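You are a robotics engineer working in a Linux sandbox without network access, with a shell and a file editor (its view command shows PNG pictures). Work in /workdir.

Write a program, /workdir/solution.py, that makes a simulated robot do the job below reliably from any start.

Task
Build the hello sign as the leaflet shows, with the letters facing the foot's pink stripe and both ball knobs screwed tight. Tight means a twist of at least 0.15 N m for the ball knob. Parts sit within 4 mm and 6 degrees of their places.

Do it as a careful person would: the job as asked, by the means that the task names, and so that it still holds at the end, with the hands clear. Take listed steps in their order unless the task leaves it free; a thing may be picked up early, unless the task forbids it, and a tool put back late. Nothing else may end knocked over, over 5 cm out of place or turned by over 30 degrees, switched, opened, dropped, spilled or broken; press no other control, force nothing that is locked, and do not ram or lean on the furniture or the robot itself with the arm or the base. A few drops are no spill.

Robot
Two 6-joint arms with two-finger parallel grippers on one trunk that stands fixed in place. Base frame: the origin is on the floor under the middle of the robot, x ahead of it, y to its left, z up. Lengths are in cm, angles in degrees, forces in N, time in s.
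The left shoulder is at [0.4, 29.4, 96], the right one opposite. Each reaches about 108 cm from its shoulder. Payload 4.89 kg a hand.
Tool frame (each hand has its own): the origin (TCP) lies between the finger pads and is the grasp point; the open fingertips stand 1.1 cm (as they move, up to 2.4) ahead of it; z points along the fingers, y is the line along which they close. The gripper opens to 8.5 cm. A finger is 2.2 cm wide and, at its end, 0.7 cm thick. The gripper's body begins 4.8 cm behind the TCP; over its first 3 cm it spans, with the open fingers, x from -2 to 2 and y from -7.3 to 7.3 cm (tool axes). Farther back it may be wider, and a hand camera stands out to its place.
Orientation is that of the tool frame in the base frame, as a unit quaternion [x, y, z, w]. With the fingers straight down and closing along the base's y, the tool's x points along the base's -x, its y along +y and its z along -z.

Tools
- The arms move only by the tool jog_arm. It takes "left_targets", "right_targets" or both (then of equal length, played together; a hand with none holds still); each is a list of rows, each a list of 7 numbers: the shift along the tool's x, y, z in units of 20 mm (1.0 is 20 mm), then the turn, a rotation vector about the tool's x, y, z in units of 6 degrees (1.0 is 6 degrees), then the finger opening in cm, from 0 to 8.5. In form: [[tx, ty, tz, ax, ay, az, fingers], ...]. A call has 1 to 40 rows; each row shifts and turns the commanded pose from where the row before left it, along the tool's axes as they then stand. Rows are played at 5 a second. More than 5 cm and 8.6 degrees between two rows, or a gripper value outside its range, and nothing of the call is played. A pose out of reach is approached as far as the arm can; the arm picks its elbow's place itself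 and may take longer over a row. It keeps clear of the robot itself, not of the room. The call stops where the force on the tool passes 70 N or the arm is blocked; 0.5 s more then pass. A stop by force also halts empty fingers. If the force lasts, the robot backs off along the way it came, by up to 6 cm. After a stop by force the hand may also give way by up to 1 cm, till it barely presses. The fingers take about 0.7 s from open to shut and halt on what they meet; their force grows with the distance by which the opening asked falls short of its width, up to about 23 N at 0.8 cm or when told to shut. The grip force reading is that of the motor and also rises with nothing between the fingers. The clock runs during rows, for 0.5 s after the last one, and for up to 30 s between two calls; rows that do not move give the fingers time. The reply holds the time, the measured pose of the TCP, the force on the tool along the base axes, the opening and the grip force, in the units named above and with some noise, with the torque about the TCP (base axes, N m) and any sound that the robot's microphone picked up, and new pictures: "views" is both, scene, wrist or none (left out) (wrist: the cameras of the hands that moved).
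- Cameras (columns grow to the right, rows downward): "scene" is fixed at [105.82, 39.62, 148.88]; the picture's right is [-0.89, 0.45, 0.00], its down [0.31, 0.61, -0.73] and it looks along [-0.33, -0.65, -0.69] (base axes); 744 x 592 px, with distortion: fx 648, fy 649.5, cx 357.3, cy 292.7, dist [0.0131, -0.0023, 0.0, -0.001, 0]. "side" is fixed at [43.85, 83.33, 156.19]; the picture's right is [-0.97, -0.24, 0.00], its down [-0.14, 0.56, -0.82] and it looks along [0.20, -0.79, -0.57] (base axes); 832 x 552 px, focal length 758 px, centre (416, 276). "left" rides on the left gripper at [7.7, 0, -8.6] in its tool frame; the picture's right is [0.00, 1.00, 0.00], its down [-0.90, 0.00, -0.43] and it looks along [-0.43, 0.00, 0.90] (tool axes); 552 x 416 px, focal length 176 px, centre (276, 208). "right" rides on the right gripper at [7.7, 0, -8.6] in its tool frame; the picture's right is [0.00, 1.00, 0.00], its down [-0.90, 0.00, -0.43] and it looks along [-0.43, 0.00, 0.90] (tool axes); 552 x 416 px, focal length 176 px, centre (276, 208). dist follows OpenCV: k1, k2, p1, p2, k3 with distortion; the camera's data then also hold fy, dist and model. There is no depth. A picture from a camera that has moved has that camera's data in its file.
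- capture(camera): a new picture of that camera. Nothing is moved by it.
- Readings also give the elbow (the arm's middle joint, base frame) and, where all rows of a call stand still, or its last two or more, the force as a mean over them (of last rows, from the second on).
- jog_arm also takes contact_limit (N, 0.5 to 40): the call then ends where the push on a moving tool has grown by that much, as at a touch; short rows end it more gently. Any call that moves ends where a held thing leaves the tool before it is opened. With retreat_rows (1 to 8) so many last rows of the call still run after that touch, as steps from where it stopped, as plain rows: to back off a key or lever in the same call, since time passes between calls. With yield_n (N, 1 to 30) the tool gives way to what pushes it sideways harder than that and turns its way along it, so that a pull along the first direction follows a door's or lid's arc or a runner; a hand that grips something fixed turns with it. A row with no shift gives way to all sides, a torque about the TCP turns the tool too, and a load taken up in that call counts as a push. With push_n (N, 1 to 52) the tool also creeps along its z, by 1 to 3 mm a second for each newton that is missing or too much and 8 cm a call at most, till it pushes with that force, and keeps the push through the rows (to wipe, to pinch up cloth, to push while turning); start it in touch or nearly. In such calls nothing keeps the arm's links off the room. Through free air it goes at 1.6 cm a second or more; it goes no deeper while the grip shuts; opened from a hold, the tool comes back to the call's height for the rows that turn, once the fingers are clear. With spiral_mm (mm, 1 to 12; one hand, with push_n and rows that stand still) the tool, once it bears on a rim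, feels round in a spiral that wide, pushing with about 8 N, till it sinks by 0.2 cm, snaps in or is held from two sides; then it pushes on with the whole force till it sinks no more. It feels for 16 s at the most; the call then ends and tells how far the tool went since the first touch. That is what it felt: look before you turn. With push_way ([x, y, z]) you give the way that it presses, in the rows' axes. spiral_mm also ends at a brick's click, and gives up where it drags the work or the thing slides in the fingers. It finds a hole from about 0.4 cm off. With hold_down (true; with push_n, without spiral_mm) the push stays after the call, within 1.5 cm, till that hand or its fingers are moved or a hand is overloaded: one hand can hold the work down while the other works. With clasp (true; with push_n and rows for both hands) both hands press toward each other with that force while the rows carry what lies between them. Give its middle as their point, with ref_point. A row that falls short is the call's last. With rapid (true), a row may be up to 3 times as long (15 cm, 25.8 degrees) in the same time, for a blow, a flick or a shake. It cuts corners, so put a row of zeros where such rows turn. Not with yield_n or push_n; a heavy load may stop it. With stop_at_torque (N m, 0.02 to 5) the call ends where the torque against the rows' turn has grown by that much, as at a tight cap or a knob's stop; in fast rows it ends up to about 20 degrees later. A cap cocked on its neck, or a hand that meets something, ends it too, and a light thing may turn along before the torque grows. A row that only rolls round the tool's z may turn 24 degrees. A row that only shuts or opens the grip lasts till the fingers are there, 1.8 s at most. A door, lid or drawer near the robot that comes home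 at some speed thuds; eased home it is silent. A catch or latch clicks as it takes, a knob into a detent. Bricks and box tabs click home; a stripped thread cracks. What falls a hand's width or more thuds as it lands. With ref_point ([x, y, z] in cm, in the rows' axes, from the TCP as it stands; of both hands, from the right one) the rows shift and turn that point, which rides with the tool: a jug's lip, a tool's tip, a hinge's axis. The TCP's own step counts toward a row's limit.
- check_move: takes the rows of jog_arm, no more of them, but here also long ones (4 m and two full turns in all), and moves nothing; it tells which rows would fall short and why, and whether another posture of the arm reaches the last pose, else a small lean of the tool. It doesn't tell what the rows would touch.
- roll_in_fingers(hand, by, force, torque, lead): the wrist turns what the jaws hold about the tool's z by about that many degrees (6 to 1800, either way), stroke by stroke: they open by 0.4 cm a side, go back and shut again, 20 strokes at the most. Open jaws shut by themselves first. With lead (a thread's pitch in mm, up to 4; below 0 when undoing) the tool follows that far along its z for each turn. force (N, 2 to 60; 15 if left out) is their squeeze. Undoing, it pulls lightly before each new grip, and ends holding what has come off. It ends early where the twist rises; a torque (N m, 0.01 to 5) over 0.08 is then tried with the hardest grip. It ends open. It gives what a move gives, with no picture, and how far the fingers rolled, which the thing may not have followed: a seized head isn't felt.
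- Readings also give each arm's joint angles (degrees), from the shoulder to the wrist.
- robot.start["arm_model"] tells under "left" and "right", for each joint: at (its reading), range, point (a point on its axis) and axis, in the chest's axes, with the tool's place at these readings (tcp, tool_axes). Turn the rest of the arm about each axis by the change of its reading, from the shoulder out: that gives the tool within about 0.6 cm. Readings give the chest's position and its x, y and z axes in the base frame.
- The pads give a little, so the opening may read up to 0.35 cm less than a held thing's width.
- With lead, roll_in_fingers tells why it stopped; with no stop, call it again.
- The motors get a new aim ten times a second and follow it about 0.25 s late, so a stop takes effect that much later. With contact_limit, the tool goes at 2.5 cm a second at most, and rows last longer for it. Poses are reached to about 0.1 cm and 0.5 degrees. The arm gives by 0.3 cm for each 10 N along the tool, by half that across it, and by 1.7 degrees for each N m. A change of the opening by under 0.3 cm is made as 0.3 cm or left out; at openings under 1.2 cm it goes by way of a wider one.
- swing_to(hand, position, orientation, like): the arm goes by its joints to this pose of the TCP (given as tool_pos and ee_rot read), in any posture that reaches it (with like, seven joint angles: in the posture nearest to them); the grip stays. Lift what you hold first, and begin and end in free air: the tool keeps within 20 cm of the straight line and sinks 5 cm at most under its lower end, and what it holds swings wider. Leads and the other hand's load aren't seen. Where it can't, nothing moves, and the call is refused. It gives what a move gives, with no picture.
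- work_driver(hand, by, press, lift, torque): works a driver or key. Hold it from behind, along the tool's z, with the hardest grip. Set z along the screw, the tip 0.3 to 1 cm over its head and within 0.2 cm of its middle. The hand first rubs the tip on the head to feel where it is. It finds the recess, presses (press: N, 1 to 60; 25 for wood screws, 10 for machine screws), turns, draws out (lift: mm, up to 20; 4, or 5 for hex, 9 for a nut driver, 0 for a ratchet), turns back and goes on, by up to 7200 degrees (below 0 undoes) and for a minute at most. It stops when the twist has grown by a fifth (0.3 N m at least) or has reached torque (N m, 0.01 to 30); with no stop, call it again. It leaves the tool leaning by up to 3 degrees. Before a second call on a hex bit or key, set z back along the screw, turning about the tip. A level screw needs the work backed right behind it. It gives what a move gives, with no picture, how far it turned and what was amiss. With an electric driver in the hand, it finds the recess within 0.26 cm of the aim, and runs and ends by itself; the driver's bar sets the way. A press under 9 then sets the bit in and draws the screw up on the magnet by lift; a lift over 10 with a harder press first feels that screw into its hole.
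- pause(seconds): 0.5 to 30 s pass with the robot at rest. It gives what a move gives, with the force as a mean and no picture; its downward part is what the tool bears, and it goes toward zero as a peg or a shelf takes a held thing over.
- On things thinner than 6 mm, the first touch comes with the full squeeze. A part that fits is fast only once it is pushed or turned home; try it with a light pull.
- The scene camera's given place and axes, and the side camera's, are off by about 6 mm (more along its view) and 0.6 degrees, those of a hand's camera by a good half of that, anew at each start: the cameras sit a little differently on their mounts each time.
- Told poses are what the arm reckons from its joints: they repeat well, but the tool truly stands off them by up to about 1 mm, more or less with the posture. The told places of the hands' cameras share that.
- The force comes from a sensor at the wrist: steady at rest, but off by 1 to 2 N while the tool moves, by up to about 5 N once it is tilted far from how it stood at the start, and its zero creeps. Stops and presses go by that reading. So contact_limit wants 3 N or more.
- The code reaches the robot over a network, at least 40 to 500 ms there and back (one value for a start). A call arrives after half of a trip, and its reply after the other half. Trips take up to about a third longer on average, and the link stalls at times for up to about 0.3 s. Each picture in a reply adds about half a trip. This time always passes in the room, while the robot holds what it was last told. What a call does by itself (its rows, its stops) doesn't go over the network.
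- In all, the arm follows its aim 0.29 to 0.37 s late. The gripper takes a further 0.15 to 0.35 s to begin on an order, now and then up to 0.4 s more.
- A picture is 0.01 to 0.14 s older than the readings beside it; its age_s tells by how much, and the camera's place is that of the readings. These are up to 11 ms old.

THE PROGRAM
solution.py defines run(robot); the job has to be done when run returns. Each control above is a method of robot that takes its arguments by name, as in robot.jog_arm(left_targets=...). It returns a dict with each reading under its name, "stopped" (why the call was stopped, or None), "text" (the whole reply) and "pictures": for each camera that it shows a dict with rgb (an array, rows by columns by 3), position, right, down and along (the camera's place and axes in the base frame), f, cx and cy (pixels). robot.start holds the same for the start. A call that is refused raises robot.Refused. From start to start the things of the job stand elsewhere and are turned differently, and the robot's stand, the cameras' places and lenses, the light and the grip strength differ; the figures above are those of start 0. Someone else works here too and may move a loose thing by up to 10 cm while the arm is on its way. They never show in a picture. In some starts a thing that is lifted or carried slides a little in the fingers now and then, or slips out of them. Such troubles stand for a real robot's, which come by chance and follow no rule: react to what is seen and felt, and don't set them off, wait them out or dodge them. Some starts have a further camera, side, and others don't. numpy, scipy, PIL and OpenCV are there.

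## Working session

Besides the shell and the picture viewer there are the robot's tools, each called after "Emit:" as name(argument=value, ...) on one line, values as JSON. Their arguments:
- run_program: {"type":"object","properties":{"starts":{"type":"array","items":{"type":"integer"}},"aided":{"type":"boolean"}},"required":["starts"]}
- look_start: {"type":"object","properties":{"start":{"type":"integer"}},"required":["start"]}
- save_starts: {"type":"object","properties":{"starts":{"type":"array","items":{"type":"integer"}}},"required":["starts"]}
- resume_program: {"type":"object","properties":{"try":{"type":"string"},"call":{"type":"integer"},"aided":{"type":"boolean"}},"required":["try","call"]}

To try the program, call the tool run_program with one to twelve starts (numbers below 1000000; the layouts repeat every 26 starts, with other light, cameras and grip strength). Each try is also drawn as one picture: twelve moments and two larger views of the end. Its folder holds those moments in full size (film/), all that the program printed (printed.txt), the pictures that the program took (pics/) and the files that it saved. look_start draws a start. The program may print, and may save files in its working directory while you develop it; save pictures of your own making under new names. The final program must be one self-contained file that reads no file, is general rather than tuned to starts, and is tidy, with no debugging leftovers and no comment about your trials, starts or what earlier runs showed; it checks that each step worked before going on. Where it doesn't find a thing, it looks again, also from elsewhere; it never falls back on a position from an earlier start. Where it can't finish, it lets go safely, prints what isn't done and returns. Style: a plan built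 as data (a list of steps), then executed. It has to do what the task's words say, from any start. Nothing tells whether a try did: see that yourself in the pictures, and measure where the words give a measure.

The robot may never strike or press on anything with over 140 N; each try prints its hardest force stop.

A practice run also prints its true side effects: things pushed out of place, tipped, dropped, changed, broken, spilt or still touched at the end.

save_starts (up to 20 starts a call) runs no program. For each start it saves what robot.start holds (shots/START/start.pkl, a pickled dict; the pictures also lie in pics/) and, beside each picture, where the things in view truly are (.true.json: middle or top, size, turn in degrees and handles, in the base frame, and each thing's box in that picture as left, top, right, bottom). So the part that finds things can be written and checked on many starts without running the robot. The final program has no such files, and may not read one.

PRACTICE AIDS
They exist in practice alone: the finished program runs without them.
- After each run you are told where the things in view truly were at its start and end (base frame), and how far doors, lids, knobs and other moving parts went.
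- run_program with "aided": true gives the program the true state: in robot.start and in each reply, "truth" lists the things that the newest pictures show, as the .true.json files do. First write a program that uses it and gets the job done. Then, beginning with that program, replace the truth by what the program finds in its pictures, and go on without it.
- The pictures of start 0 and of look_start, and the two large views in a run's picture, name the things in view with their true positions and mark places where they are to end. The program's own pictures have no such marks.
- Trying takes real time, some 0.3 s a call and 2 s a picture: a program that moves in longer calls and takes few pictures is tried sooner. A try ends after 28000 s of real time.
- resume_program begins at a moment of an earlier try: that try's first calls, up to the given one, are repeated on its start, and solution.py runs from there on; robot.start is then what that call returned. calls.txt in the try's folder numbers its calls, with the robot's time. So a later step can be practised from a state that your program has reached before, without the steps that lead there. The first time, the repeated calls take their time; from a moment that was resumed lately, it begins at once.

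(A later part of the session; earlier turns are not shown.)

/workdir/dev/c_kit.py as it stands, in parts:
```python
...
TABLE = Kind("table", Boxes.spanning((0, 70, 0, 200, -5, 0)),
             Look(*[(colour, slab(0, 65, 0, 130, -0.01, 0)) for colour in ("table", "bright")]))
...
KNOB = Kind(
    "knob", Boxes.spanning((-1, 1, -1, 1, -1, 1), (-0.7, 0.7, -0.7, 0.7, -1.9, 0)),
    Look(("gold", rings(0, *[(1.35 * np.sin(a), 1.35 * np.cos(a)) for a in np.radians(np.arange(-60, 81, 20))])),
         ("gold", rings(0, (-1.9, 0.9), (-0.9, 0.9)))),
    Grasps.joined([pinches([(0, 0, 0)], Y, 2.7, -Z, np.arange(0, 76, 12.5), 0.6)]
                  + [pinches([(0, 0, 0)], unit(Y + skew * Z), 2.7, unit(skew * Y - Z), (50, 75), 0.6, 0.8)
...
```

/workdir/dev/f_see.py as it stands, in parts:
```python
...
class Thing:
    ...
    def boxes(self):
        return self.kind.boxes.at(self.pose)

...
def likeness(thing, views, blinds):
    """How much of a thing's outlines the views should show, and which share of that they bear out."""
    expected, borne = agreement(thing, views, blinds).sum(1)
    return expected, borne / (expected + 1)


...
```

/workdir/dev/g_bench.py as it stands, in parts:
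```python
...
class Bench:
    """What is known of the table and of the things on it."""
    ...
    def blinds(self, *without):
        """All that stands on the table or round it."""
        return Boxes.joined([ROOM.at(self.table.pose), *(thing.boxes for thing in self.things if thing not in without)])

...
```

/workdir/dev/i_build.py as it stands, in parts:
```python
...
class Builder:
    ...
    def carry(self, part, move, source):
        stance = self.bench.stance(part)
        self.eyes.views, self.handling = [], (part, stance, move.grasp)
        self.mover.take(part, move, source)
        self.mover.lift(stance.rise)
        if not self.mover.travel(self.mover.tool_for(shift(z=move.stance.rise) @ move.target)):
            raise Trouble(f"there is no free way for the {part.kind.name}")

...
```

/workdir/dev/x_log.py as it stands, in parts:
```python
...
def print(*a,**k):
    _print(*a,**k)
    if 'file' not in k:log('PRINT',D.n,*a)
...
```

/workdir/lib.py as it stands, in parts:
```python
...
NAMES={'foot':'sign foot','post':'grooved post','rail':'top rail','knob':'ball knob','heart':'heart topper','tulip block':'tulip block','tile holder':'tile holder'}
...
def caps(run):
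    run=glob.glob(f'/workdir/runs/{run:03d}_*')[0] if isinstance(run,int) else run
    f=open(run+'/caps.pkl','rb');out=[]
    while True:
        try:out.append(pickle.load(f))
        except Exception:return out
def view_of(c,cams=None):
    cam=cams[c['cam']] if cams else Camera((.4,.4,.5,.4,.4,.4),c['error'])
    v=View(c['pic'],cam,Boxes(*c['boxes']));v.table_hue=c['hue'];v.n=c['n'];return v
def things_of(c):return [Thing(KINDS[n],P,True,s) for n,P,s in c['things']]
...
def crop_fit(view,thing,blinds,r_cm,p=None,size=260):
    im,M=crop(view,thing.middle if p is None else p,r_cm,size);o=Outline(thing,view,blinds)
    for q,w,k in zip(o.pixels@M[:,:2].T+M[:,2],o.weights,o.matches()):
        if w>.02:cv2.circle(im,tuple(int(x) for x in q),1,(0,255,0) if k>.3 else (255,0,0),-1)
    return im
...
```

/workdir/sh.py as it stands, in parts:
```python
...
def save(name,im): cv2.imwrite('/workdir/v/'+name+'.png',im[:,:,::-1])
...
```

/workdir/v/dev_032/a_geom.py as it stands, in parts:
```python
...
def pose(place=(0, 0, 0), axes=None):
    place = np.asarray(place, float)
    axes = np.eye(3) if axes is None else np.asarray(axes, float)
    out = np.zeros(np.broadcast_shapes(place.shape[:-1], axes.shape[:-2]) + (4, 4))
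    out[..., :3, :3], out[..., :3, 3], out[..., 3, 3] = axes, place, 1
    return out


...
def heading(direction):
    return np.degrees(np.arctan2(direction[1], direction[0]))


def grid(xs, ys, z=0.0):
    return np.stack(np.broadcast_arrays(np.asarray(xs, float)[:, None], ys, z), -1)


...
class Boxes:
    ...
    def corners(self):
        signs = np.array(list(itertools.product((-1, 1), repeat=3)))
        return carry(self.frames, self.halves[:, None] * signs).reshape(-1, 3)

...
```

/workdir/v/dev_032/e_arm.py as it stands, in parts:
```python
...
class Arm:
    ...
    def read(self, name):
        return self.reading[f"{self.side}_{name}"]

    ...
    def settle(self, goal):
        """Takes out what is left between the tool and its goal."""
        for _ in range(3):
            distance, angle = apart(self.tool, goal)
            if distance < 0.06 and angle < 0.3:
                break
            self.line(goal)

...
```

```bash
cd /workdir
grep -n "CARRY\|left the tool\|PRINT\|sound" runs/033_start0/log.txt | cut -c1-260; echo; grep -n "CARRY\|left the tool\|PRINT\|sound" runs/033_start3/log.txt | cut -c1-220; cat lg.py; cat mock.py
```

```text
101:CARRY 64 letter L table cost 8.5 g 100 7.4 slants 15 15 wider 0.0 to [72.47  6.55 75.88]
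134:CARRY 91 post host cost 14.3 g 22 2.0 slants 22 75 wider 0.3 to [ 84.9  -15.85  74.6 ]
256:PRINT 208 Trouble while trying to plug in the right post: the post does not find its way in.
288:CARRY 234 post last cost 3.3 g 100 2.0 slants 30 60 wider 0.0 to [ 84.88 -15.86  74.6 ]
337:CARRY 270 post table cost 12.2 g 70 2.0 slants 0 0 wider 0.0 to [ 92.42 -55.47  75.15]
354:CARRY 285 post last cost 2.9 g 51 2.0 slants 45 45 wider 0.0 to [ 77.03 -17.45  74.6 ]
388:CARRY 312 letter O last cost 1.7 g 8 1.4 slants 0 0 wider 0.0 to [ 80.98 -16.69  90.9 ]
423:CARRY 338 letter L last cost 1.2 g 8 1.4 slants 0 0 wider 0.0 to [ 80.95 -16.65  90.7 ]
457:CARRY 363 letter L last cost 0.7 g 8 1.4 slants 0 0 wider 0.0 to [ 80.95 -16.65  90.5 ]
490:CARRY 387 letter E table cost 6.2 g 9 1.4 slants 0 0 wider 0.0 to [ 76.44 -31.46  75.86]
498:  395 jog_arm follow<go<travel<carry 15  719.8 [78.23, -30.01, 81.12] [-0.5, -0.5, 0.6] 0.0 stopped in row 5 (right hand): the held thing left the tool; the commanded pose is now the measured one
499:PRINT 395 Trouble while trying to slide in the letter E: stopped in row 5 (right hand): the held thing left the tool; the commanded pose is now the measured one.
513:CARRY 406 letter E last cost 1.2 g 8 1.4 slants 3 0 wider 0.0 to [ 80.96 -16.65  91.3 ]
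547:CARRY 431 letter H last cost 0.0 g 8 1.4 slants 0 0 wider 0.0 to [ 80.95 -16.64  95.1 ]
554:  438 jog_arm follow<go<travel<carry 23  799.2 [76.48, 7.9, 83.92] [-1.0, 0.1, -0.2] 0.0 stopped in row 6 (right hand): the held thing left the tool; the commanded pose is now the measured one
555:PRINT 438 Trouble while trying to slide in the letter H: stopped in row 6 (right hand): the held thing left the tool; the commanded pose is now the measured one.
572:CARRY 451 letter H table cost 9.5 g 96 7.4 slants 45 45 wider 0.0 to [72.47 10.55 75.88]
579:  458 jog_arm follow<go<travel<carry 10  840.2 [72.09, 10.44, 80.05] [0.2, -0.2, 1.5] 5.27 stopped in row 8 (right hand): the held thing left the tool; the commanded pose is now the measured one
580:PRINT 458 Trouble while trying to slide in the letter H: stopped in row 8 (right hand): the held thing left the tool; the commanded pose is now the measured one.
591:PRINT 466 Trouble while trying to slide in the letter H: the hand cannot get at the letter H.
592:PRINT 466 Trouble while trying to slide in the letter H: the hand cannot get at the letter H.
593:PRINT 466 Trouble while trying to slide in the letter H: the hand cannot get at the letter H.
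594:PRINT 466 Trouble while trying to slide in the letter H: the hand cannot get at the letter H.
596:PRINT 467 Not done: slide in the letter H; put on the top rail; screw on the right knob; screw on the left knob; plug in the heart; plug in the yellow tulip; plug in the red tulip; plug in the purple tulip; draw the hand back

79:CARRY 47 post host cost 10.9 g 23 2.0 slants 30 60 wider 0.0 to [ 75.65 -29.79  74.58]
121:CARRY 83 post last cost 0.0 g 219 2.4 slants 0 0 wider 0.0 to [ 75.69 -29.83  74.58]
151:CARRY 106 post table cost 11.6 g 70 2.0 slants 0 0 wider 0.0 to [ 79.5  -60.88  75.15]
170:CARRY 123 post last cost 2.7 g 74 2.0 slants 30 60 wider 0.0 to [ 74.02 -37.63  74.58]
206:CARRY 152 letter O last cost 4.1 g 10 1.4 slants 15 15 wider 0.0 to [ 74.86 -33.72  94.88]
217:PRINT 161 Trouble while trying to slide in the letter O: the letter O does not sit in the fingers as it should.
235:CARRY 176 letter O last cost 1.8 g 8 1.4 slants 0 0 wider 0.0 to [ 74.86 -33.72  90.88]
272:CARRY 204 letter L table cost 15.5 g 15 1.4 slants 45 45 wider 2.3 to [65.51  7.52 75.88]
288:CARRY 218 letter L last cost 1.2 g 8 1.4 slants 0 0 wider 0.0 to [ 74.83 -33.71  90.68]
357:CARRY 274 letter L last cost 0.5 g 8 1.4 slants 0 0 wider 0.0 to [ 74.83 -33.72  90.48]
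401:CARRY 309 letter E last cost 0.1 g 8 1.4 slants 0 0 wider 0.0 to [ 74.83 -33.72  91.28]
436:CARRY 335 letter H last cost 0.6 g 11 1.4 slants 15 15 wider 0.0 to [ 74.83 -33.71  95.08]
470:CARRY 360 rail last cost 3.0 g 39 2.6 slants 30 30 wider 0.0 to [ 74.85 -33.74  97.68]
508:CARRY 388 knob table cost 8.4 g 11 2.7 slants 13 63 wider 0.0 to [ 65.5  -22.48  75.87]
543:CARRY 417 knob last cost 0.0 g 1 2.7 slants 0 0 wider 0.0 to [ 75.71 -29.45 100.18]
550:  424 jog_arm follow<go<travel<carry 12  767.2 [68.62, -18.87, 91.94] [-0.1, 0.0, -0.5] 0.0 stopped in row 6 (right hand): the held thing left the tool; the commanded pose is now the measured one
551:PRINT 424 Trouble while trying to screw on the left knob: stopped in row 6 (right hand): the held thing left the tool; the commanded pose is now the measured one.
568:CARRY 437 knob table cost 18.8 g 84 3.3 slants 0 0 wider 0.0 to [ 65.5  -20.48  75.32]
591:CARRY 456 knob table cost 8.3 g 8 2.7 slants 25 50 wider 0.0 to [67.51  3.52 75.88]
622:CARRY 482 knob last cost 0.0 g 0 2.7 slants 0 0 wider 0.0 to [ 75.71 -29.45 100.18]
659:CARRY 510 knob table cost 10.0 g 13 2.7 slants 14 75 wider 0.0 to [63.51  9.52 75.88]
688:CARRY 535 knob last cost 0.0 g 0 2.7 slants 0 0 wider 0.0 to [ 73.94 -37.97 100.18]
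725:CARRY 563 red tulip table cost 13.0 g 28 2.4 slants 60 26 wider 0.0 to [81.68  3.52 74.28]
750:CARRY 585 heart last cost 0.4 g 20 1.2 slants 15 15 wider 0.0 to [ 74.82 -33.72  97.18]
796:CARRY 622 yellow tulip last cost 2.1 g 12 2.4 slants 30 30 wider 0.0 to [ 74.43 -25.48  74.58]
843:PRINT 664 Trouble while trying to plug in the yellow tulip: the yellow tulip does not go home.
864:CARRY 682 yellow tulip last cost 2.1 g 21 2.4 slants 30 30 wider 0.0 to [ 74.4  -25.46  74.59]
884:PRINT 699 Trouble while trying to plug in the yellow tulip: the yellow tulip does not go home.
891:PRINT 705 Trouble while trying to plug in the yellow tulip: something is in the way under the yellow tulip.
895:PRINT 708 Trouble while trying to plug in the yellow tulip: something is in the way under the yellow tulip.
899:PRINT 711 Trouble while trying to plug in the yellow tulip: something is in the way under the yellow tulip.
903:PRINT 714 Trouble while trying to plug in the yellow tulip: something is in the way under the yellow tulip.
911:PRINT 721 Not done: plug in the yellow tulip; plug in the red tulip; plug in the purple tulip; draw the hand back
import sys,re,glob
def short(l):return re.sub(r' +',' ',l.replace('err [','[').replace('letter ','').replace('Trouble while trying to ','').replace('; the commanded pose is now the measured one','').replace('[ ','[')).strip()[:190]
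run=sys.argv[1].split('_')
for d in sorted(glob.glob(f'/workdir/runs/{int(run[0]):03d}_start{run[1] if len(run)>1 else "*"}')):
    L=open(d+'/log.txt').read().split('\n');print('==',d[-14:])
    if len(sys.argv)>2:
        a,b=int(sys.argv[2]),int(sys.argv[3])
        for l in L:
            m=re.search(r'\d+',l)
            if m and a<=int(m.group())<=b and not l.startswith('DONE'):print(short(l.replace('jog_arm ','').replace("'contact_limit'",'cl').split('; the comm')[0].replace('(right hand): the force on the tool changed by as much as was asked','TOUCH')))
        continue
    seq=[]
    for l in L:
        w=l.split()
        if not w or l.startswith('  '):continue
        errs=re.findall(r'err \[([^\]]*)\] yaw (\S+) tilt (\S+)/(\S+)',l);e=max(abs(float(x)) for x in errs[-1][0].split()) if errs else 0
        if w[0]=='CARRY':
            m=re.match(r'CARRY (\d+) (.*) (last|host|table) cost.* g (\d+) ',l);seq.append(f"{m[1]}:{m[2].replace('letter ','').replace(' tulip','')}{dict(last='',host='^',table='~')[m[3]]}")
        elif w[0] in('PRINT','DOUBT') or w[0]=='REFIT' and (' True ' not in l or e>.45) or w[0]=='FIND' and ('NONE' in l or e>1):
            print(short(re.sub(r'\| .* ->','->',l)))
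        elif w[0]=='END':print(' '.join(seq));print(l)
exec(open('lib.py').read())
import types,traceback,os
W=pickle.load(open('v/worlds.pkl','rb'))
KINDS={k.name:k for k in (*PARTS,FOOT,BLOCK,HOLDER,LEAFLET)}
VERB=int(os.environ.get('V',0))
class Refused(Exception):pass
class Fake:
    Refused=Refused
    def __init__(s,i):
        s.start=pickle.load(open(f'/workdir/shots/{i}/start.pkl','rb'));s.r=dict(s.start);s.calls=s.rows=s.pics=0;s.b=None;s.log=[]
        s.L={h:Linkage(h,s.start) for h in('left','right')}
    def jog_arm(s,views=None,**kw):
        h='left' if 'left_targets' in kw else 'right';rows=kw[h+'_targets'];s.calls+=1;s.rows+=len(rows)
        T=pose(s.r[h+'_tool_pos'],Rotation.from_quat(s.r[h+'_ee_rot']).as_matrix());q0=np.delete(s.r[h+'_joint angles'],2)
        assert 1<=len(rows)<=40
        for r in rows:
            assert np.linalg.norm(r[:3])*2<=5 and np.linalg.norm(r[3:6])*6<=8.6,r
            T=twisted(T,np.r_[2*np.array(r[:3]),np.radians(6*np.array(r[3:6]))]);q,ok=s.L[h].solve(T)
            if np.abs(q-q0).max()>40:print('JUMP',q0,q)
            if not ok and (np.maximum(JOINT_LOW-q,q-JOINT_HIGH).max()>2):print('OUT',q)
            q0=q
        g=rows[-1][6]
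        if g==0:g=s.b.mover.width or 0
        s.r['stopped']=None
        s.r=dict(s.r);s.r.update({h+'_tool_pos':T[:3,3],h+'_ee_rot':Rotation.from_matrix(T[:3,:3]).as_quat(),h+'_joint angles':np.insert(q,2,0),h+'_finger_gap':g,'stopped':None})
        return s.r
    def pause(s,**kw):return s.r
    def roll_in_fingers(s,**kw):
        s.r=dict(s.r,stopped='the twist at the wrist rose to the torque asked for');return s.r
def capture(e,name=None):
    e.arm.robot.pics+=1;v=types.SimpleNamespace(frame=e.arm.tool@CAMERA_IN_TOOL if name is None else pose((105,39,148)));e.views.append(v);return v
Eyes.capture=capture
Eyes.refit=lambda *a,**k:True
Eyes.glance=lambda e:[e.capture(),e.capture("scene")]
def spot(e,t):t.sure=True;return True
Eyes.spot=spot
def survey(e):
    for p in SURVEY:e.look(e.bench.place(*p),FAR)
    e.bench.things=[Thing(KINDS[n],P,True) for n,P in W[e.arm.robot.i][1]];e.bench.unknown=NOTHING;e.arm.robot.world=e.bench
Eyes.survey=survey
_pick=Builder.pick_up
def pick(b,part,goals,then=None,keep_off=()):
    t=time.process_time();m=_pick(b,part,goals,then,keep_off)
    g=part.kind.grasps;sl=lambda P:round(np.degrees(np.arccos(min(1,-(P@g.tools[m.grasp])[2,2]))))
    n=part.kind.name.replace('letter ','').replace(' tulip','')
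    b.arm.robot.log.append(n+('' if m.last else '~' if then is None else '^'))
    if VERB:print(f'  {part.kind.name:14} last {m.last} aside {then is not None} cost {m.cost:.1f} w {g.widths[m.grasp]} slants {sl(m.source)} {sl(m.target)} wider {m.wider} to',(inverse(b.bench.table.pose)@m.target)[:3,3],f'{time.process_time()-t:.1f}s')
    return m
Builder.pick_up=pick
_init=Builder.__init__
def init(b,robot,plan):robot.b=b;_init(b,robot,plan)
Builder.do=lambda b,step:getattr(b,step.action)(step)
Builder.give_up=lambda b:traceback.print_exc(0)
Builder.__init__=init
if __name__=='__main__':
  for i in map(int,sys.argv[1:]):
    r=Fake(i);r.i=i;find_table=lambda v:Thing(TABLE,W[i][0]);t=time.process_time();err=''
    try:run(r)
    except BaseException as e:err=repr(e)+(traceback.format_exc() if not isinstance(e,(Trouble,SystemExit)) else '')
    print(i,f'{time.process_time()-t:.0f}s calls {r.calls} rows {r.rows} pics {r.pics}',' '.join(r.log),err,flush=True)
```

```bash
cd /workdir; python3 lg.py 33_0 91 208 | grep -v "settle\|lift" | cut -c1-170 | head -50; echo; python3 lg.py 33_3 622 700 | grep -v "settle\|lift\|follow" | cut -c1-190
```

```text
== uns/033_start0
91 capture scene capture<glance
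REFIT 91 check_bench post True like 135 0.74 moved 0.06 0.0 | [0.03 -0.05 -0.03] yaw -0 tilt 90/90 -> [-0. -0.01 -0.03] yaw -0 tilt 90/90
CARRY 91 post host cost 14.3 g 22 2.0 slants 22 75 wider 0.3 to [84.9 -15.85 74.6 ]
92 line<take<carry 3 {cl: 8} 239.6 [97.72, -21.36, 77.41] [0.2, -0.4, 1.5] 3.54
96 stay<grip<take<carry 3 {'yield_n': 10} 244.5 [97.75, -21.29, 77.61] [0.3, -0.6, 3.9] 2.04
98 follow<go<travel<carry 5 247.4 [97.62, -21.54, 84.62] [0.1, -0.1, 0.1] 2.04
99 follow<go<travel<carry 11 250.4 [86.66, -23.64, 91.49] [-0.2, 0.1, -0.9] 2.04
100 follow<go<travel<carry 10 253.2 [85.31, -17.51, 85.49] [-2.0, 1.6, -1.1] 2.04
101 capture right capture<sight
102 capture scene capture<sight
REFIT 102 sight post True like 141 0.84 moved 0.59 1.0 | [0.25 -0.67 0.09] yaw -4 tilt 0/1 -> [0.03 0.08 0.2 ] yaw -4 tilt 1/1
REFIT 102 sight foot True like 265 0.92 moved 0.01 0.0 | [-0.02 -0.06 -0. ] yaw -0 tilt 0/0 -> [-0.03 -0.06 -0. ] yaw -0 tilt 0/0
105 line<lower<enter<put<bring 9 {cl: 3} 257.5 [85.45, -18.12, 84.34] [-0.9, 1.9, 0.3] 2.04 stopped in row 5 TOUCH
110 line<lower<enter<put<bring 9 {cl: 3} 263.0 [85.33, -17.93, 84.55] [-1.1, 2.0, -0.3] 2.04 stopped in row 4 TOUCH
115 line<lower<enter<put<bring 9 {cl: 3} 268.7 [85.4, -18.29, 84.38] [-1.2, 1.7, -1.1] 2.04 stopped in row 5 TOUCH
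117 capture right capture<sight
118 capture scene capture<sight
REFIT 118 sight post True like 140 0.85 moved 0.10 1.1 | [-0.03 0.24 0.29] yaw -2 tilt 0/2 -> [-0. 0.1 0.3] yaw -2 tilt 1/2
REFIT 118 sight foot True like 287 0.92 moved 0.00 0.0 | [-0.03 -0.06 -0. ] yaw -0 tilt 0/0 -> [-0.03 -0.06 -0. ] yaw -0 tilt 0/0
122 line<lower<enter<put<bring 8 {cl: 3} 275.1 [85.41, -18.13, 84.33] [0.2, 2.0, -1.3] 2.04 stopped in row 5 TOUCH
127 line<lower<enter<put<bring 9 {cl: 3} 281.1 [85.37, -17.99, 84.47] [-2.1, 2.1, -1.6] 2.01 stopped in row 4 TOUCH
132 line<lower<enter<put<bring 9 {cl: 3} 286.5 [85.36, -18.25, 84.59] [-1.4, 2.8, -1.2] 2.01 stopped in row 4 TOUCH
136 line<lower<enter<put<bring 8 {cl: 3} 291.1 [85.49, -18.02, 84.4] [-1.9, 1.1, -1.3] 2.01 stopped in row 4 TOUCH
139 line<lower<enter<put<bring 9 {cl: 3} 294.6 [85.28, -18.23, 84.57] [-1.4, 1.9, -0.5] 2.01 stopped in row 4 TOUCH
144 line<lower<enter<put<bring 9 {cl: 3} 300.2 [85.23, -18.08, 84.58] [-1.5, 1.6, -1.4] 2.01 stopped in row 4 TOUCH
149 line<lower<enter<put<bring 9 {cl: 3} 305.8 [85.48, -18.18, 84.51] [-1.5, 1.7, -1.8] 2.01 stopped in row 5 TOUCH
154 line<lower<enter<put<bring 8 {cl: 3} 311.7 [85.78, -17.97, 84.59] [-1.2, 2.2, -0.3] 2.01 stopped in row 4 TOUCH
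159 line<lower<enter<put<bring 8 {cl: 3} 317.2 [85.65, -17.81, 84.58] [-1.3, 1.5, 0.1] 2.01 stopped in row 3 TOUCH
164 line<lower<enter<put<bring 9 {cl: 3} 322.8 [85.49, -17.76, 84.59] [-1.7, 1.8, 0.3] 2.01 stopped in row 4 TOUCH
169 line<lower<enter<put<bring 9 {cl: 3} 328.2 [85.36, -17.78, 84.59] [-2.0, 2.3, -0.2] 2.01 stopped in row 4 TOUCH
174 line<lower<enter<put<bring 8 {cl: 3} 333.7 [85.14, -17.78, 84.58] [-1.3, 1.7, 0.4] 2.01 stopped in row 3 TOUCH
179 line<lower<enter<put<bring 9 {cl: 3} 339.2 [84.92, -17.95, 84.6] [-1.3, 2.0, -0.4] 2.01 stopped in row 4 TOUCH
184 line<lower<enter<put<bring 8 {cl: 3} 344.7 [84.95, -18.19, 84.59] [-1.9, 1.5, -0.3] 2.01 stopped in row 4 TOUCH
189 line<lower<enter<put<bring 9 {cl: 3} 350.0 [85.08, -18.44, 84.58] [-1.7, 1.8, 0.1] 2.01 stopped in row 3 TOUCH
194 line<lower<enter<put<bring 8 {cl: 3} 355.4 [85.29, -18.52, 84.61] [-1.7, 2.0, -0.7] 2.01 stopped in row 3 TOUCH
199 line<lower<enter<put<bring 9 {cl: 3} 360.9 [85.52, -18.52, 84.58] [-2.0, 1.8, -0.6] 2.01 stopped in row 4 TOUCH
204 line<lower<enter<put<bring 8 {cl: 3} 366.3 [85.64, -18.32, 84.57] [-1.7, 2.4, -0.2] 2.01 stopped in row 4 TOUCH
207 line<lower<enter<put<bring 9 {cl: 3} 369.7 [85.78, -18.29, 84.57] [-2.0, 2.3, -0.4] 2.01 stopped in row 3 TOUCH
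PRINT 208 plug in the right post: the post does not find its way in.

== uns/033_start3
622 capture scene capture<glance
REFIT 622 check_bench yellow tulip True like 54 0.42 moved 0.13 0.1 | [0.02 -0.14 -0.02] yaw 159 tilt 0/0 -> [0. -0.27 -0.02] yaw 159 tilt 0/0
CARRY 622 yellow tulip last cost 2.1 g 12 2.4 slants 30 30 wider 0.0 to [74.43 -25.48 74.58]
623 line<take<carry 3 {cl: 8} 1462.2 [63.87, -41.47, 85.09] [-0.3, 0.9, -1.3] 3.63
625 stay<grip<take<carry 3 1465.0 [63.89, -41.46, 85.2] [-0.6, 0.4, -1.5] 2.38
631 capture right capture<sight
632 capture scene capture<sight
REFIT 632 sight yellow tulip True like 76 0.92 moved 0.18 0.8 | [-0.13 -0.19 -0.02] yaw 8 tilt 0/1 -> [-0.04 -0.14 0.03] yaw 9 tilt 1/1
REFIT 632 sight foot True like 379 0.47 moved 0.04 0.1 | [0.05 -0.04 -0.02] yaw 0 tilt 0/0 -> [0.02 -0.02 -0.02] yaw 0 tilt 0/0
636 line<lower<enter<put<build_in 9 {cl: 3} 1479.1 [74.66, -24.72, 88.59] [-0.7, 0.7, -1.1] 2.38 stopped in row 5 TOUCH
641 line<lower<enter<put<build_in 8 {cl: 3} 1484.8 [74.96, -24.83, 88.6] [-1.1, 0.3, -0.4] 2.38 stopped in row 5 TOUCH
645 line<lower<enter<put<build_in 9 {cl: 3} 1489.7 [74.48, -24.71, 88.58] [-0.3, 0.7, -0.3] 2.38 stopped in row 6 TOUCH
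647 capture right capture<sight
648 capture scene capture<sight
REFIT 648 sight yellow tulip True like 79 0.93 moved 0.05 0.2 | [-0.03 -0.12 0.06] yaw 9 tilt 0/0 -> [-0.02 -0.14 0.07] yaw 9 tilt 0/0
REFIT 648 sight foot True like 368 0.45 moved 0.01 0.0 | [0.02 -0.02 -0.02] yaw 0 tilt 0/0 -> [0.02 -0.02 -0.02] yaw 0 tilt 0/0
650 line<lower<enter<put<build_in 9 {cl: 3} 1494.1 [74.75, -24.74, 88.57] [-0.1, 0.1, -0.9] 2.38 stopped in row 6 TOUCH
653 line<lower<enter<put<build_in 8 {cl: 3} 1498.0 [74.91, -24.79, 88.58] [-0.5, 0.5, -1.0] 2.38 stopped in row 5 TOUCH
658 line<lower<enter<put<build_in 8 {cl: 3} 1503.8 [74.54, -24.73, 88.57] [-0.3, 0.1, -0.9] 2.38 stopped in row 5 TOUCH
663 line<lower<enter<put<build_in 9 {cl: 3} 1510.5 [74.77, -24.94, 87.73] [-0.5, 0.8, -1.1] 2.38
664 line<lower<put<build_in<do 6 {cl: 6} 1512.6 [74.78, -24.95, 85.5] [-0.7, 0.1, -0.2] 2.38 stopped in row 6 TOUCH
PRINT 664 plug in the yellow tulip: the yellow tulip does not go home.
670 line<lower<set_down<put<free_hand 11 {cl: 3.5} 1529.6 [63.67, -42.78, 85.19] [-0.6, 0.3, 1.1] 2.38 stopped in row 11 TOUCH
671 stay<grip<release<set_down<put 3 1531.4 [63.67, -42.78, 85.19] [-0.6, 0.4, 0.7] 3.63
672 line<release<set_down<put<free_hand 3 1532.8 [62.83, -44.91, 89.05] [-0.3, 0.6, -0.6] 3.63
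675 capture right capture<look
676 capture scene capture<examine
FIND 676 yellow tulip 2 lead 20 like 79 0.59 [63.96 -42.25 83.78] [0.06 -0.15 -0.02] yaw 12 tilt 0/2
677 stay<grip<reach_for<pick_up 3 1539.8 [68.86, -46.98, 91.84] [-0.7, 0.1, -0.3] 3.63
681 capture right capture<glance
682 capture scene capture<glance
REFIT 682 check_bench yellow tulip True like 53 0.47 moved 0.23 0.2 | [0.06 -0.15 -0.02] yaw 12 tilt 0/2 -> [-0.02 -0.36 -0.02] yaw 12 tilt 0/2
CARRY 682 yellow tulip last cost 2.1 g 21 2.4 slants 30 30 wider 0.0 to [74.4 -25.46 74.59]
683 line<take<carry 3 {cl: 8} 1550.2 [63.73, -41.75, 85.12] [0.1, 0.8, -1.3] 3.63
687 stay<grip<take<carry 3 1555.3 [63.8, -41.7, 85.14] [-0.1, 0.4, -1.0] 2.38
693 capture right capture<sight
694 capture scene capture<sight
REFIT 694 sight yellow tulip True like 79 0.92 moved 0.58 2.9 | [-0.18 -0.35 -0.06] yaw 43 tilt 0/2 -> [0.02 -0.13 0.05] yaw 43 tilt 3/2
REFIT 694 sight foot True like 377 0.55 moved 0.01 0.1 | [0.02 -0.02 -0.02] yaw 0 tilt 0/0 -> [0.03 -0.03 -0.02] yaw 0 tilt 0/0
698 line<lower<enter<put<build_in 9 {cl: 3} 1571.7 [74.8, -24.8, 87.6] [-0.3, 0.3, -1.0] 2.31
699 line<lower<put<build_in<do 6 {cl: 6} 1573.7 [74.76, -24.81, 85.8] [-0.3, -0.2, -1.8] 2.31 stopped in row 6 TOUCH
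PRINT 699 plug in the yellow tulip: the yellow tulip does not go home.
```

```bash
cd /workdir; cat lib.py ed.py mkr.py sh.py; ls runs; python3 lg.py 33_3 218 270 | grep -v "settle\|lift\|follow" | cut -c1-190
```

```text
import sh,glob,sys,json,pickle,time
for f in ('a_geom','b_arm','c_kit','d_plan','e_arm','f_see','g_bench','h_eyes','i_build'): exec(compile(open(f'/workdir/dev/{f}.py').read(),f,'exec'))
np.set_printoptions(precision=2,suppress=True,linewidth=190)
def draw(view,things,blinds,f=2,box=None):
    im=sh.up(np.uint8(255*(view.rgb/255)**.7),f).copy()
    for t in things:
        o=Outline(t,view,blinds(t));m=o.matches()
        for p,w,k in zip(o.pixels,o.weights,m):
            if w>.02:cv2.circle(im,tuple(int(x) for x in ((p+.5)*f-.5)*16),8,(0,255,0) if k>.3 else (255,0,0),-1,cv2.LINE_AA,4)
    if box is not None:
        c=(view.project(box[0][None])[0][0]*f).astype(int);r=box[1]*f;im=cv2.copyMakeBorder(im,2000,2000,2000,2000,0)[2000+c[1]-r:2000+c[1]+r,2000+c[0]-r:2000+c[0]+r]
    return im
def start_views(i):
    st=pickle.load(open(f'/workdir/shots/{i}/start.pkl','rb')) if isinstance(i,int) else i
    rb=Boxes.joined([Linkage(h,st).boxes(np.delete(st[h+'_joint angles'],2),8.5) for h in('left','right')])
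    return [View(p,Camera((.4,.4,.5,.4,.4,.4) if c in('left','right') else (.6,.6,1,.6,.6,.6)),rb) for c,p in st['pictures'].items() if c!='side']
def data_views(run):
    S=sh.load(run);st=pickle.load(open(f'/workdir/runs/{run}/start.pkl','rb'));tr={}
    for s in S:
        for t in s['r']['truth']:tr[(t['name'],tuple(t['centre']))]=t
    h=S[1]['cam'];o='left' if h=='right' else 'right';L=Linkage(h,st);q=np.delete(st[o+'_joint angles'],2)
    idle=Linkage(o,st).boxes([q[0],-30,115,85,90,q[5]],8.5);cams={h:Camera((.4,.4,.5,.4,.4,.4)),'scene':Camera((.6,.6,1,.6,.6,.6))};V=[]
    for s in S:
        p=s['pic']
        if s['cam']==h:T=pose(p['position'],np.stack([p['right'],p['down'],p['along']],1))@inverse(CAMERA_IN_TOOL)
        else:T=L.tool(np.delete(st[h+'_joint angles'],2));T[2,3]=106
        V.append(View(p,cams[s['cam']],Boxes.joined([idle,L.boxes(L.solve(T)[0],8.5)])))
    return V,list(cams.values()),list(tr.values()),st
NAMES={'foot':'sign foot','post':'grooved post','rail':'top rail','knob':'ball knob','heart':'heart topper','tulip block':'tulip block','tile holder':'tile holder'}
def true_pose(t):
    n=t['name'];P=pose(t['centre'])@turn(Z,t['yaw']);tilt=t['tilt']
    return {'sign foot':lambda:P@shift(z=-2),'tulip block':lambda:P@shift(z=-1.6),'tile holder':lambda:P@shift(z=-1.15)@turn(Z,90),
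      'grooved post':lambda:P@turn(X,90 if tilt>45 else 0)@shift(z=-12.35),'letter tile':lambda:P@turn(X,-90 if tilt>45 else 0)@shift(y=.1),'top rail':lambda:P,
      'heart topper':lambda:P@shift(z=-2.25),'wooden tulip':lambda:P@shift(z=-t['size'][2]/2),'ball knob':lambda:P@turn(Y,-tilt)@shift(z=.27)}[n]()
def error(th,tr):
    k=th.kind;n=NAMES.get(k.name,'letter tile' if 'letter' in k.name else 'wooden tulip')
    c=[Thing(k,true_pose(t)) for t in tr if t['name']==n]
    if not c:return None
    b=min(c,key=lambda o:np.linalg.norm(o.middle-th.middle))
    return th.middle-b.middle,min(apart(th.pose@a,b.pose)[1] for a in k.alike)
KINDS={k.name:k for k in (*PARTS,FOOT,BLOCK,HOLDER,LEAFLET)}
def caps(run):
    run=glob.glob(f'/workdir/runs/{run:03d}_*')[0] if isinstance(run,int) else run
    f=open(run+'/caps.pkl','rb');out=[]
    while True:
        try:out.append(pickle.load(f))
        except Exception:return out
def view_of(c,cams=None):
    cam=cams[c['cam']] if cams else Camera((.4,.4,.5,.4,.4,.4),c['error'])
    v=View(c['pic'],cam,Boxes(*c['boxes']));v.table_hue=c['hue'];v.n=c['n'];return v
def things_of(c):return [Thing(KINDS[n],P,True,s) for n,P,s in c['things']]
def crop(view,p,r_cm,size=260,gamma=.75):
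    px,d,_=view.project(np.array([p],float));r=r_cm*view.focal[0]/d[0];f=size/2/r
    M=np.array([[f,0,size/2-f*px[0,0]],[0,f,size/2-f*px[0,1]]]);im=cv2.warpAffine(np.uint8(255*(view.rgb/255)**gamma),M,(size,size),flags=cv2.INTER_CUBIC)
    cv2.putText(im,str(getattr(view,'n','')),(2,12),0,.45,(0,255,0),1);return im,M
def crop_fit(view,thing,blinds,r_cm,p=None,size=260):
    im,M=crop(view,thing.middle if p is None else p,r_cm,size);o=Outline(thing,view,blinds)
    for q,w,k in zip(o.pixels@M[:,:2].T+M[:,2],o.weights,o.matches()):
        if w>.02:cv2.circle(im,tuple(int(x) for x in q),1,(0,255,0) if k>.3 else (255,0,0),-1)
    return im
def sets(which=None):
    for n,(D,T,things) in pickle.load(open('/workdir/v/sets.pkl','rb')).items():
        if which and n not in which:continue
        V=[];cams={}
        for d in D:
            v=View.__new__(View);vars(v).update(d['d']);v.rgb=v.rgb.astype(np.float32);v.robot_boxes=Boxes(*d['rb'])
            v.camera=cams.setdefault(d['scene'],camera_for('scene' if d['scene'] else 'x'));v.camera.error=d['err'];V.append(v)
        b=Bench(Thing(TABLE,T));b.things=[Thing(KINDS[k],P) for k,P in things if k!='leaflet' or 1];b.unknown=NOTHING
        yield n,V,b
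def sub(f,a,b,c=1):
    f='/workdir/dev/'+f+'.py';s=open(f).read();assert a in s,(f,a);assert c==0 or s.count(a)==1,('many',f,a);open(f,'w').write(s.replace(a,b))
def cut(f,a,b,new):
    f='/workdir/dev/'+f+'.py';s=open(f).read();i=s.index(a);j=s.index(b,i+1) if b else len(s);open(f,'w').write(s[:i]+new+s[j:])
import sys,glob,pickle,base64,os
run=glob.glob(f'/workdir/runs/{int(sys.argv[1]):03d}_start{sys.argv[2]}')[0];S=pickle.load(open(f'{run}/state{sys.argv[3]}.pkl','rb'))
st=pickle.load(open(run+'/start.pkl','rb'));S['model']=st['arm_model']
open('dev/x_resume.py','w').write('''
import base64
S=pickle.loads(base64.b64decode(%r))
KINDS={k.name:k for k in (*PARTS,FOOT,BLOCK,HOLDER,LEAFLET)}
find_table=lambda v:Thing(TABLE,S['table'])
first_views=lambda *a:None
@wrap(Builder,'__init__')
def w_resume(old,b,robot,plan):
    robot.start=dict(robot.start,arm_model=S['model']);old(b,robot,plan);D.n=%s
    b.bench.things=[Thing(KINDS[k],P,s,z) for k,P,s,z in S['things']];b.bench.unknown=NOTHING;b.bench.idle_arm=Boxes(*S['idle'])
    for k,e in S['errors'].items():b.eyes.cameras[k].error=e
    left=list(plan);b.todo=[]
    for title,i in S['todo'][::-1]:
        s=next(s for s in left[::-1] if s.title==title);left.remove(s);b.todo.insert(0,s)
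        if i is not None:b.part_for[s]=b.bench.things[i]
'''%(base64.b64encode(pickle.dumps(S)),sys.argv[3]))
os.system('./mkd.sh x_log.py x_resume.py');print(os.path.basename(run))
import pickle,cv2,numpy as np,sys
def load(run): return pickle.load(open(f'/workdir/runs/{run}/shots.pkl','rb'))
def grid(ims,n):
    h=max(i.shape[0] for i in ims);w=max(i.shape[1] for i in ims)
    ims=[cv2.copyMakeBorder(i,0,h-i.shape[0],0,w-i.shape[1],0) for i in ims]
    while len(ims)%n: ims.append(ims[0]*0)
    return np.vstack([np.hstack(ims[i:i+n]) for i in range(0,len(ims),n)])
def up(im,f): return cv2.resize(im,None,fx=f,fy=f,interpolation=cv2.INTER_CUBIC)
def save(name,im): cv2.imwrite('/workdir/v/'+name+'.png',im[:,:,::-1])
from scipy.spatial.transform import Rotation as Ro
def toolT(s,h):
    return None
def rect(pic,o,ex,ey,xr,yr,ppc=30,gridstep=1,gamma=.6):
    xs=np.arange(xr[0],xr[1],1/ppc);ys=np.arange(yr[0],yr[1],1/ppc)
    P=np.array(o,float)+xs[None,:,None]*np.array(ex,float)+ys[:,None,None]*np.array(ey,float)
    d=P-pic['position'];z=d@pic['along']
    u=d@pic['right']/z*pic['f']+pic['cx']-.5;v=d@pic['down']/z*pic.get('fy',pic['f'])+pic['cy']-.5
    im=cv2.remap(pic['rgb'],u.astype('f'),v.astype('f'),cv2.INTER_CUBIC)
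    im=(255*(im/255.)**gamma).astype(np.uint8)
    if gridstep:
        ov=im.copy()
        for x in np.arange(np.ceil(xr[0]),xr[1],gridstep):
            c=int(round((x-xr[0])*ppc));cv2.line(ov,(c,0),(c,im.shape[0]),(0,255,255) if x else (0,255,0),1)
        for y in np.arange(np.ceil(yr[0]),yr[1],gridstep):
            c=int(round((y-yr[0])*ppc));cv2.line(ov,(0,c),(im.shape[1],c),(0,255,255) if y else (0,255,0),1)
        im=cv2.addWeighted(im,.7,ov,.3,0)
        for x in np.arange(np.ceil(xr[0]),xr[1],gridstep): cv2.putText(im,'%g'%x,(int((x-xr[0])*ppc)+1,10),0,.35,(0,0,255),1)
        for y in np.arange(np.ceil(yr[0]),yr[1],gridstep): cv2.putText(im,'%g'%y,(1,int((y-yr[0])*ppc)-1),0,.35,(0,0,255),1)
    return im
003_start14
004_start0
005_start0
006_start0
007_start0
008_start0
010_start26
010_start27
010_start28
010_start29
010_start30
010_start31
010_start32
010_start33
010_start34
010_start35
010_start36
010_start37
011_start0
012_start0
013_start0
014_start0
015_start0
016_start0
017_start0
018_start0
019_start0
020_start0
021_start0
022_start0
023_start0
024_start0
025_start0
026_start0
029_start0
030_start0
031_start0
032_start3
033_start0
033_start3
034_start3
== uns/033_start3
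218 capture scene capture<glance
REFIT 218 check_bench L True like 76 0.85 moved 0.39 2.9 | [-0.18 -0.43 -0.02] yaw 3 tilt 0/0 -> [0.01 -0.08 -0.02] yaw 0 tilt 0/0
CARRY 218 L last cost 1.2 g 8 1.4 slants 0 0 wider 0.0 to [74.83 -33.71 90.68]
219 line<take<carry 3 {cl: 8} 431.8 [65.63, 7.94, 77.93] [0.6, -0.2, 0.2] 2.57
220 stay<grip<take<carry 3 433.8 [65.64, 7.92, 77.93] [0.7, -0.2, 0.3] 1.39
225 capture right capture<sight
226 capture scene capture<sight
REFIT 226 sight L True like 61 0.66 moved 0.12 0.4 | [0.02 -0.07 0.36] yaw 0 tilt 0/4 -> [0.01 -0.19 0.36] yaw 0 tilt 1/4
REFIT 226 sight foot True like 418 0.56 moved 0.02 0.0 | [0.03 -0.01 -0.02] yaw 0 tilt 0/0 -> [0.03 -0.03 -0.02] yaw 0 tilt 0/0
REFIT 226 sight post True like 127 0.59 moved 0.00 0.1 | [0.01 -0.12 -0.12] yaw 0 tilt 0/0 -> [0.01 -0.13 -0.12] yaw 0 tilt 0/0
REFIT 226 sight post True like 54 0.63 moved 0.00 0.1 | [0.05 -0.04 -0.1 ] yaw 0 tilt 0/0 -> [0.08 -0.05 -0.1 ] yaw 0 tilt 0/0
230 line<lower<enter<put<build_in 9 {cl: 3} 448.3 [74.77, -33.54, 101.17] [0.3, 0.3, 0.3] 1.39 stopped in row 5 TOUCH
235 line<lower<enter<put<build_in 9 {cl: 3} 454.0 [74.92, -33.6, 101.14] [0.0, 0.0, 0.7] 1.39 stopped in row 5 TOUCH
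240 line<lower<enter<put<build_in 8 {cl: 3} 459.8 [74.57, -33.48, 101.17] [0.2, 0.1, 0.4] 1.39 stopped in row 5 TOUCH
242 capture right capture<sight
243 capture scene capture<sight
REFIT 243 sight L True like 59 0.77 moved 0.10 0.2 | [-0.01 -0.21 0.32] yaw 0 tilt 0/5 -> [-0.03 -0.3 0.36] yaw 0 tilt 0/5
REFIT 243 sight foot True like 409 0.56 moved 0.02 0.0 | [0.03 -0.03 -0.02] yaw 0 tilt 0/0 -> [0.03 -0.01 -0.02] yaw 0 tilt 0/0
REFIT 243 sight post True like 126 0.57 moved 0.00 0.1 | [0.01 -0.11 -0.12] yaw 0 tilt 0/0 -> [0.01 -0.12 -0.12] yaw 0 tilt 0/0
REFIT 243 sight post True like 50 0.60 moved 0.00 0.1 | [0.08 -0.04 -0.1 ] yaw 0 tilt 0/0 -> [0.08 -0.05 -0.1 ] yaw 0 tilt 0/0
247 line<lower<enter<put<build_in 8 {cl: 3} 466.1 [74.87, -33.53, 101.16] [0.0, 0.2, 0.4] 1.39 stopped in row 5 TOUCH
252 line<lower<enter<put<build_in 8 {cl: 3} 471.9 [74.93, -33.52, 101.15] [0.2, 0.2, 0.6] 1.39 stopped in row 5 TOUCH
257 line<lower<enter<put<build_in 8 {cl: 3} 479.4 [74.68, -33.53, 101.13] [0.7, 0.3, 0.5] 1.39 stopped in row 5 TOUCH
262 line<lower<enter<put<build_in 9 {cl: 3} 486.3 [74.85, -33.7, 100.21] [-0.3, 0.5, -0.1] 1.39
263 line<lower<put<build_in<do 16 {cl: 6} 490.4 [74.9, -33.78, 92.46] [0.1, 0.3, 0.3] 1.39
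264 stay<grip<release<put<build_in 3 492.2 [74.9, -33.78, 92.46] [0.5, 0.2, 0.1] 2.61
265 line<release<put<build_in<do 3 493.6 [74.84, -33.79, 96.99] [-0.1, -0.1, -0.4] 2.61
269 capture right capture<look
REFIT 269 confirm L True like 60 0.93 moved 0.08 0.1 | [0.03 -0.09 -0.02] yaw 0 tilt 0/0 -> [0.09 -0.15 -0.02] yaw 0 tilt 0/0
STEP 269 slide in the L t 504.7 cpu 53
270 stay<grip<reach_for<pick_up 3 506.4 [66.86, -27.46, 86.09] [-0.6, 0.7, 0.6] 2.61
```

```bash
cd /workdir; cat > t41.py <<'E'
exec(open('lib.py').read())
def sights(runs):
    for r in runs:
        C=caps('/workdir/runs/'+r);last=None
        for a,b in zip(C,C[1:]):
            if 'sight' in a['who'] and 'sight' in b['who'] and a['cam']!='scene' and b['cam']=='scene' and a['held']:
                yield r,a,b,C
def terr(th,truth):
    k=th.kind;n=NAMES.get(k.name,'letter tile' if 'letter' in k.name else 'wooden tulip')
    c=[t for t in truth if t['name']==n];cs=k.boxes.corners();mid=carry(th.pose,[(cs.min(0)+cs.max(0))/2 if k is not KNOB else (0,0,-.275)])[0]
    t=min(c,key=lambda t:np.linalg.norm(t['centre']-mid));tilt=np.degrees(np.arccos(np.clip(th.pose[2,2],-1,1)))
    return np.r_[mid-t['centre'],0 if len(k.alike)>2 else (heading(th.pose[:3,0])-t['yaw']+90)%180-90,tilt,t['tilt']]
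if __name__=='__main__':
  ims=[]
  for r,a,b,C in sights(['032_start3','033_start3','033_start0']):
    V=[view_of(a),view_of(b)];bench=Bench(Thing(TABLE,a['table']));bench.things=things_of(a);part=bench.things[a['held'][0]];P=a['tool']@a['held'][1];bl=bench.blinds(part);out=[]
    for sp in (IN_HAND,(.5,.04,.5,2,6,2)):
        part.pose=P;fit([part],V,lambda _:bl,sp,(10,6,4,2.5,2),a['tool']);out.append('%s %.2f'%(terr(part,b['truth']).round(2),likeness(part,V,bl)[1]))
    print(r[2:3]+r[-1],a['n'],f'{part.kind.name[-8:]:8}',*out)
    if a['n'] in (225,631,101) and r[:3]=='033':ims+=[crop_fit(v,part,bl,6,size=400,p=part.pose[:3,3]) for v in V]
  sh.save('a',sh.grid(ims,4))
E
python3 t41.py
```

```text
23 128 post     [-0.01 -0.03  0.07  0.26  0.11  0.  ] 0.80 [-0.03 -0.04  0.1  -0.26  0.04  0.  ] 0.82
23 148 post     [ 0.03 -0.14 -0.04  0.38  0.31  0.  ] 0.74 [ 0.04 -0.19 -0.16  0.5   0.45  0.  ] 0.73
23 176 post     [ -0.36   0.23   2.43   1.85   5.24 173.  ] 0.41 [ -0.32   0.1    2.41   1.55   6.84 173.  ] 0.67
23 232 post     [-0.16  0.07  0.44 89.24  2.82  3.  ] 0.61 [-0.18  0.06  0.52 89.44  2.59  3.  ] 0.61
23 248 post     [ -0.11   0.05   0.41 -89.91   1.06   1.  ] 0.52 [ -0.11   0.04   0.34 -89.9    1.08   1.  ] 0.51
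23 331 post     [-0.19  0.08  0.36 89.99  0.53  1.  ] 0.53 [-0.22  0.11  0.39 89.94  1.78  1.  ] 0.57
23 345 post     [ -0.17   0.06   0.41 -89.74   0.23   0.  ] 0.48 [ -0.18   0.08   0.47 -89.79   2.03   0.  ] 0.53
23 434 post     [ -0.09   0.09   0.43 -89.81   0.68   1.  ] 0.55 [ -0.1    0.1    0.5  -89.76   0.76   1.  ] 0.56
23 448 post     [ -0.16   0.06   0.33 -89.94   0.14   0.  ] 0.49 [ -0.16   0.07   0.31 -89.9    0.26   0.  ] 0.49
23 537 post     [-0.13  0.04  0.32 89.56  0.29  0.  ] 0.54 [-0.14  0.06  0.1  89.84  0.23  0.  ] 0.50
23 554 post     [ -0.18   0.07   0.44 -89.59   0.11   0.  ] 0.51 [ -0.19   0.08   0.49 -89.56   0.08   0.  ] 0.51
23 641 post     [ -0.19   0.09   0.43 -89.59   0.52   0.  ] 0.55 [ -0.22   0.12   0.4  -89.62   1.74   0.  ] 0.59
23 654 post     [ -0.15   0.06   0.46 -89.7    0.3    0.  ] 0.50 [ -0.16   0.08   0.24 -89.42   0.26   0.  ] 0.49
23 738 post     [ -0.19   0.12   0.33 -89.72   0.84   1.  ] 0.55 [ -0.2    0.13   0.14 -89.51   0.83   1.  ] 0.55
23 754 post     [-0.13  0.15  0.44 89.55  0.32  0.  ] 0.53 [-0.13  0.15  0.34 89.75  0.26  0.  ] 0.52
23 837 post     [ -0.12   0.11   0.45 -89.82   1.04   1.  ] 0.61 [-0.13  0.12  0.86 89.88  0.81  1.  ] 0.63
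23 854 post     [ -0.13   0.04   0.41 -89.98   0.48   0.  ] 0.54 [-0.16  0.07  0.43 89.99  1.8   0.  ] 0.55
33 56 post     [-0.01  0.06  0.14 -0.01  0.27  0.  ] 0.62 [ 0.01  0.02  0.16 -0.29  0.31  0.  ] 0.61
33 69 post     [0.01 0.03 0.01 0.33 0.73 0.  ] 0.73 [ 0.01  0.05 -0.01 -0.03  1.07  0.  ] 0.72
33 92 post     [-0.04 -0.03 -0.03  0.21  0.45  1.  ] 0.72 [-0.02 -0.1  -0.12  0.29  0.75  1.  ] 0.71
33 134 post     [ 0.01 -0.03  0.02 -0.69  0.18  0.  ] 0.82 [-0.   -0.03  0.05 -1.02  0.23  0.  ] 0.83
33 160 letter O [-0.05 -0.04  0.24  0.55  1.25  1.  ] 0.27 [-0.04  0.02  0.31  0.82  2.76  1.  ] 0.31
33 185 letter O [ 0.02 -0.16 -0.04 -0.47  0.18  1.  ] 0.62 [ 0.03 -0.19  0.09 -0.19  1.25  1.  ] 0.68
33 225 letter L [ 0.01 -0.19  0.36  0.34  0.67  4.  ] 0.66 [ 0.03 -0.16  0.29  0.25  1.2   4.  ] 0.66
33 242 letter L [-0.03 -0.3   0.36  0.24  0.25  5.  ] 0.77 [-0.03 -0.31  0.37  0.34  0.25  5.  ] 0.77
33 283 letter L [-0.03 -0.19  0.28  0.1   0.27  4.  ] 0.65 [-0.03 -0.2   0.31 -0.22  1.41  4.  ] 0.68
33 317 letter E [-0.04 -0.15  0.05 -0.1   0.67  1.  ] 0.63 [-0.05 -0.17  0.06 -0.27  1.65  1.  ] 0.66
33 344 letter H [ 0.01 -0.06  0.13  0.34  0.22  0.  ] 0.60 [0.01 0.1  0.33 2.23 0.2  0.  ] 0.68
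33 369 rail     [-0.   -0.17 -0.02 -0.4   0.35  0.  ] 0.49 [ 0.01 -0.19 -0.03 -0.29  0.28  0.  ] 0.49
33 491 knob     [-0.01 -0.07 -0.06  0.    0.78  0.  ] 0.71 [-0.01 -0.02 -0.01  0.    1.45  0.  ] 0.70
33 542 knob     [ 0.02 -0.02 -0.01  0.    0.54  0.  ] 0.65 [ 0.02 -0.01  0.04  0.    1.37  0.  ] 0.66
33 595 heart    [-0.02  0.01 -0.07  0.    0.52  0.  ] 0.49 [-0.03 -0.08  0.28  0.09  0.38  0.  ] 0.65
33 631 ow tulip [-0.04 -0.14  0.03  0.    0.76  1.  ] 0.92 [-0.01 -0.12  0.07  0.    0.83  1.  ] 0.93
33 647 ow tulip [-0.02 -0.14  0.07  0.    0.24  0.  ] 0.93 [-0.02 -0.13  0.09  0.    0.33  0.  ] 0.93
33 693 ow tulip [ 0.02 -0.13  0.05  0.    2.87  2.  ] 0.92 [ 0.02 -0.18  0.01  0.    3.43  2.  ] 0.93
30 101 post     [ 0.03  0.08  0.2  -4.09  1.2   1.  ] 0.84 [ 0.04  0.13  0.25 -4.38  0.98  1.  ] 0.83
30 117 post     [-0.    0.1   0.3  -2.19  1.28  2.  ] 0.85 [ 0.01  0.13  0.32 -3.28  1.57  2.  ] 0.85
30 242 post     [-0.03 -0.02  0.18 -0.39  1.75  2.  ] 0.88 [-0.03  0.    0.23 -1.46  1.54  2.  ] 0.88
30 296 post     [-0.01 -0.11  0.09 -0.25  0.18  0.  ] 0.64 [-0.02 -0.11  0.09 -0.84  0.32  0.  ] 0.65
30 321 letter O [-0.05 -0.03  0.22 -0.37  0.19  1.  ] 0.82 [-0.07 -0.05  0.2  -0.38  0.72  1.  ] 0.80
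30 347 letter L [-0.07 -0.03  0.13  0.66  0.19  0.  ] 0.92 [-0.08 -0.05  0.11  0.28  0.57  0.  ] 0.91
30 371 letter L [-0.07 -0.11  0.09  0.78  0.56  0.  ] 0.89 [-0.07 -0.1   0.1   0.89  0.59  0.  ] 0.89
30 414 letter E [-0.05 -0.11  0.14 -0.26  0.29  0.  ] 0.91 [-0.07 -0.12  0.13 -0.26  0.78  0.  ] 0.89
```

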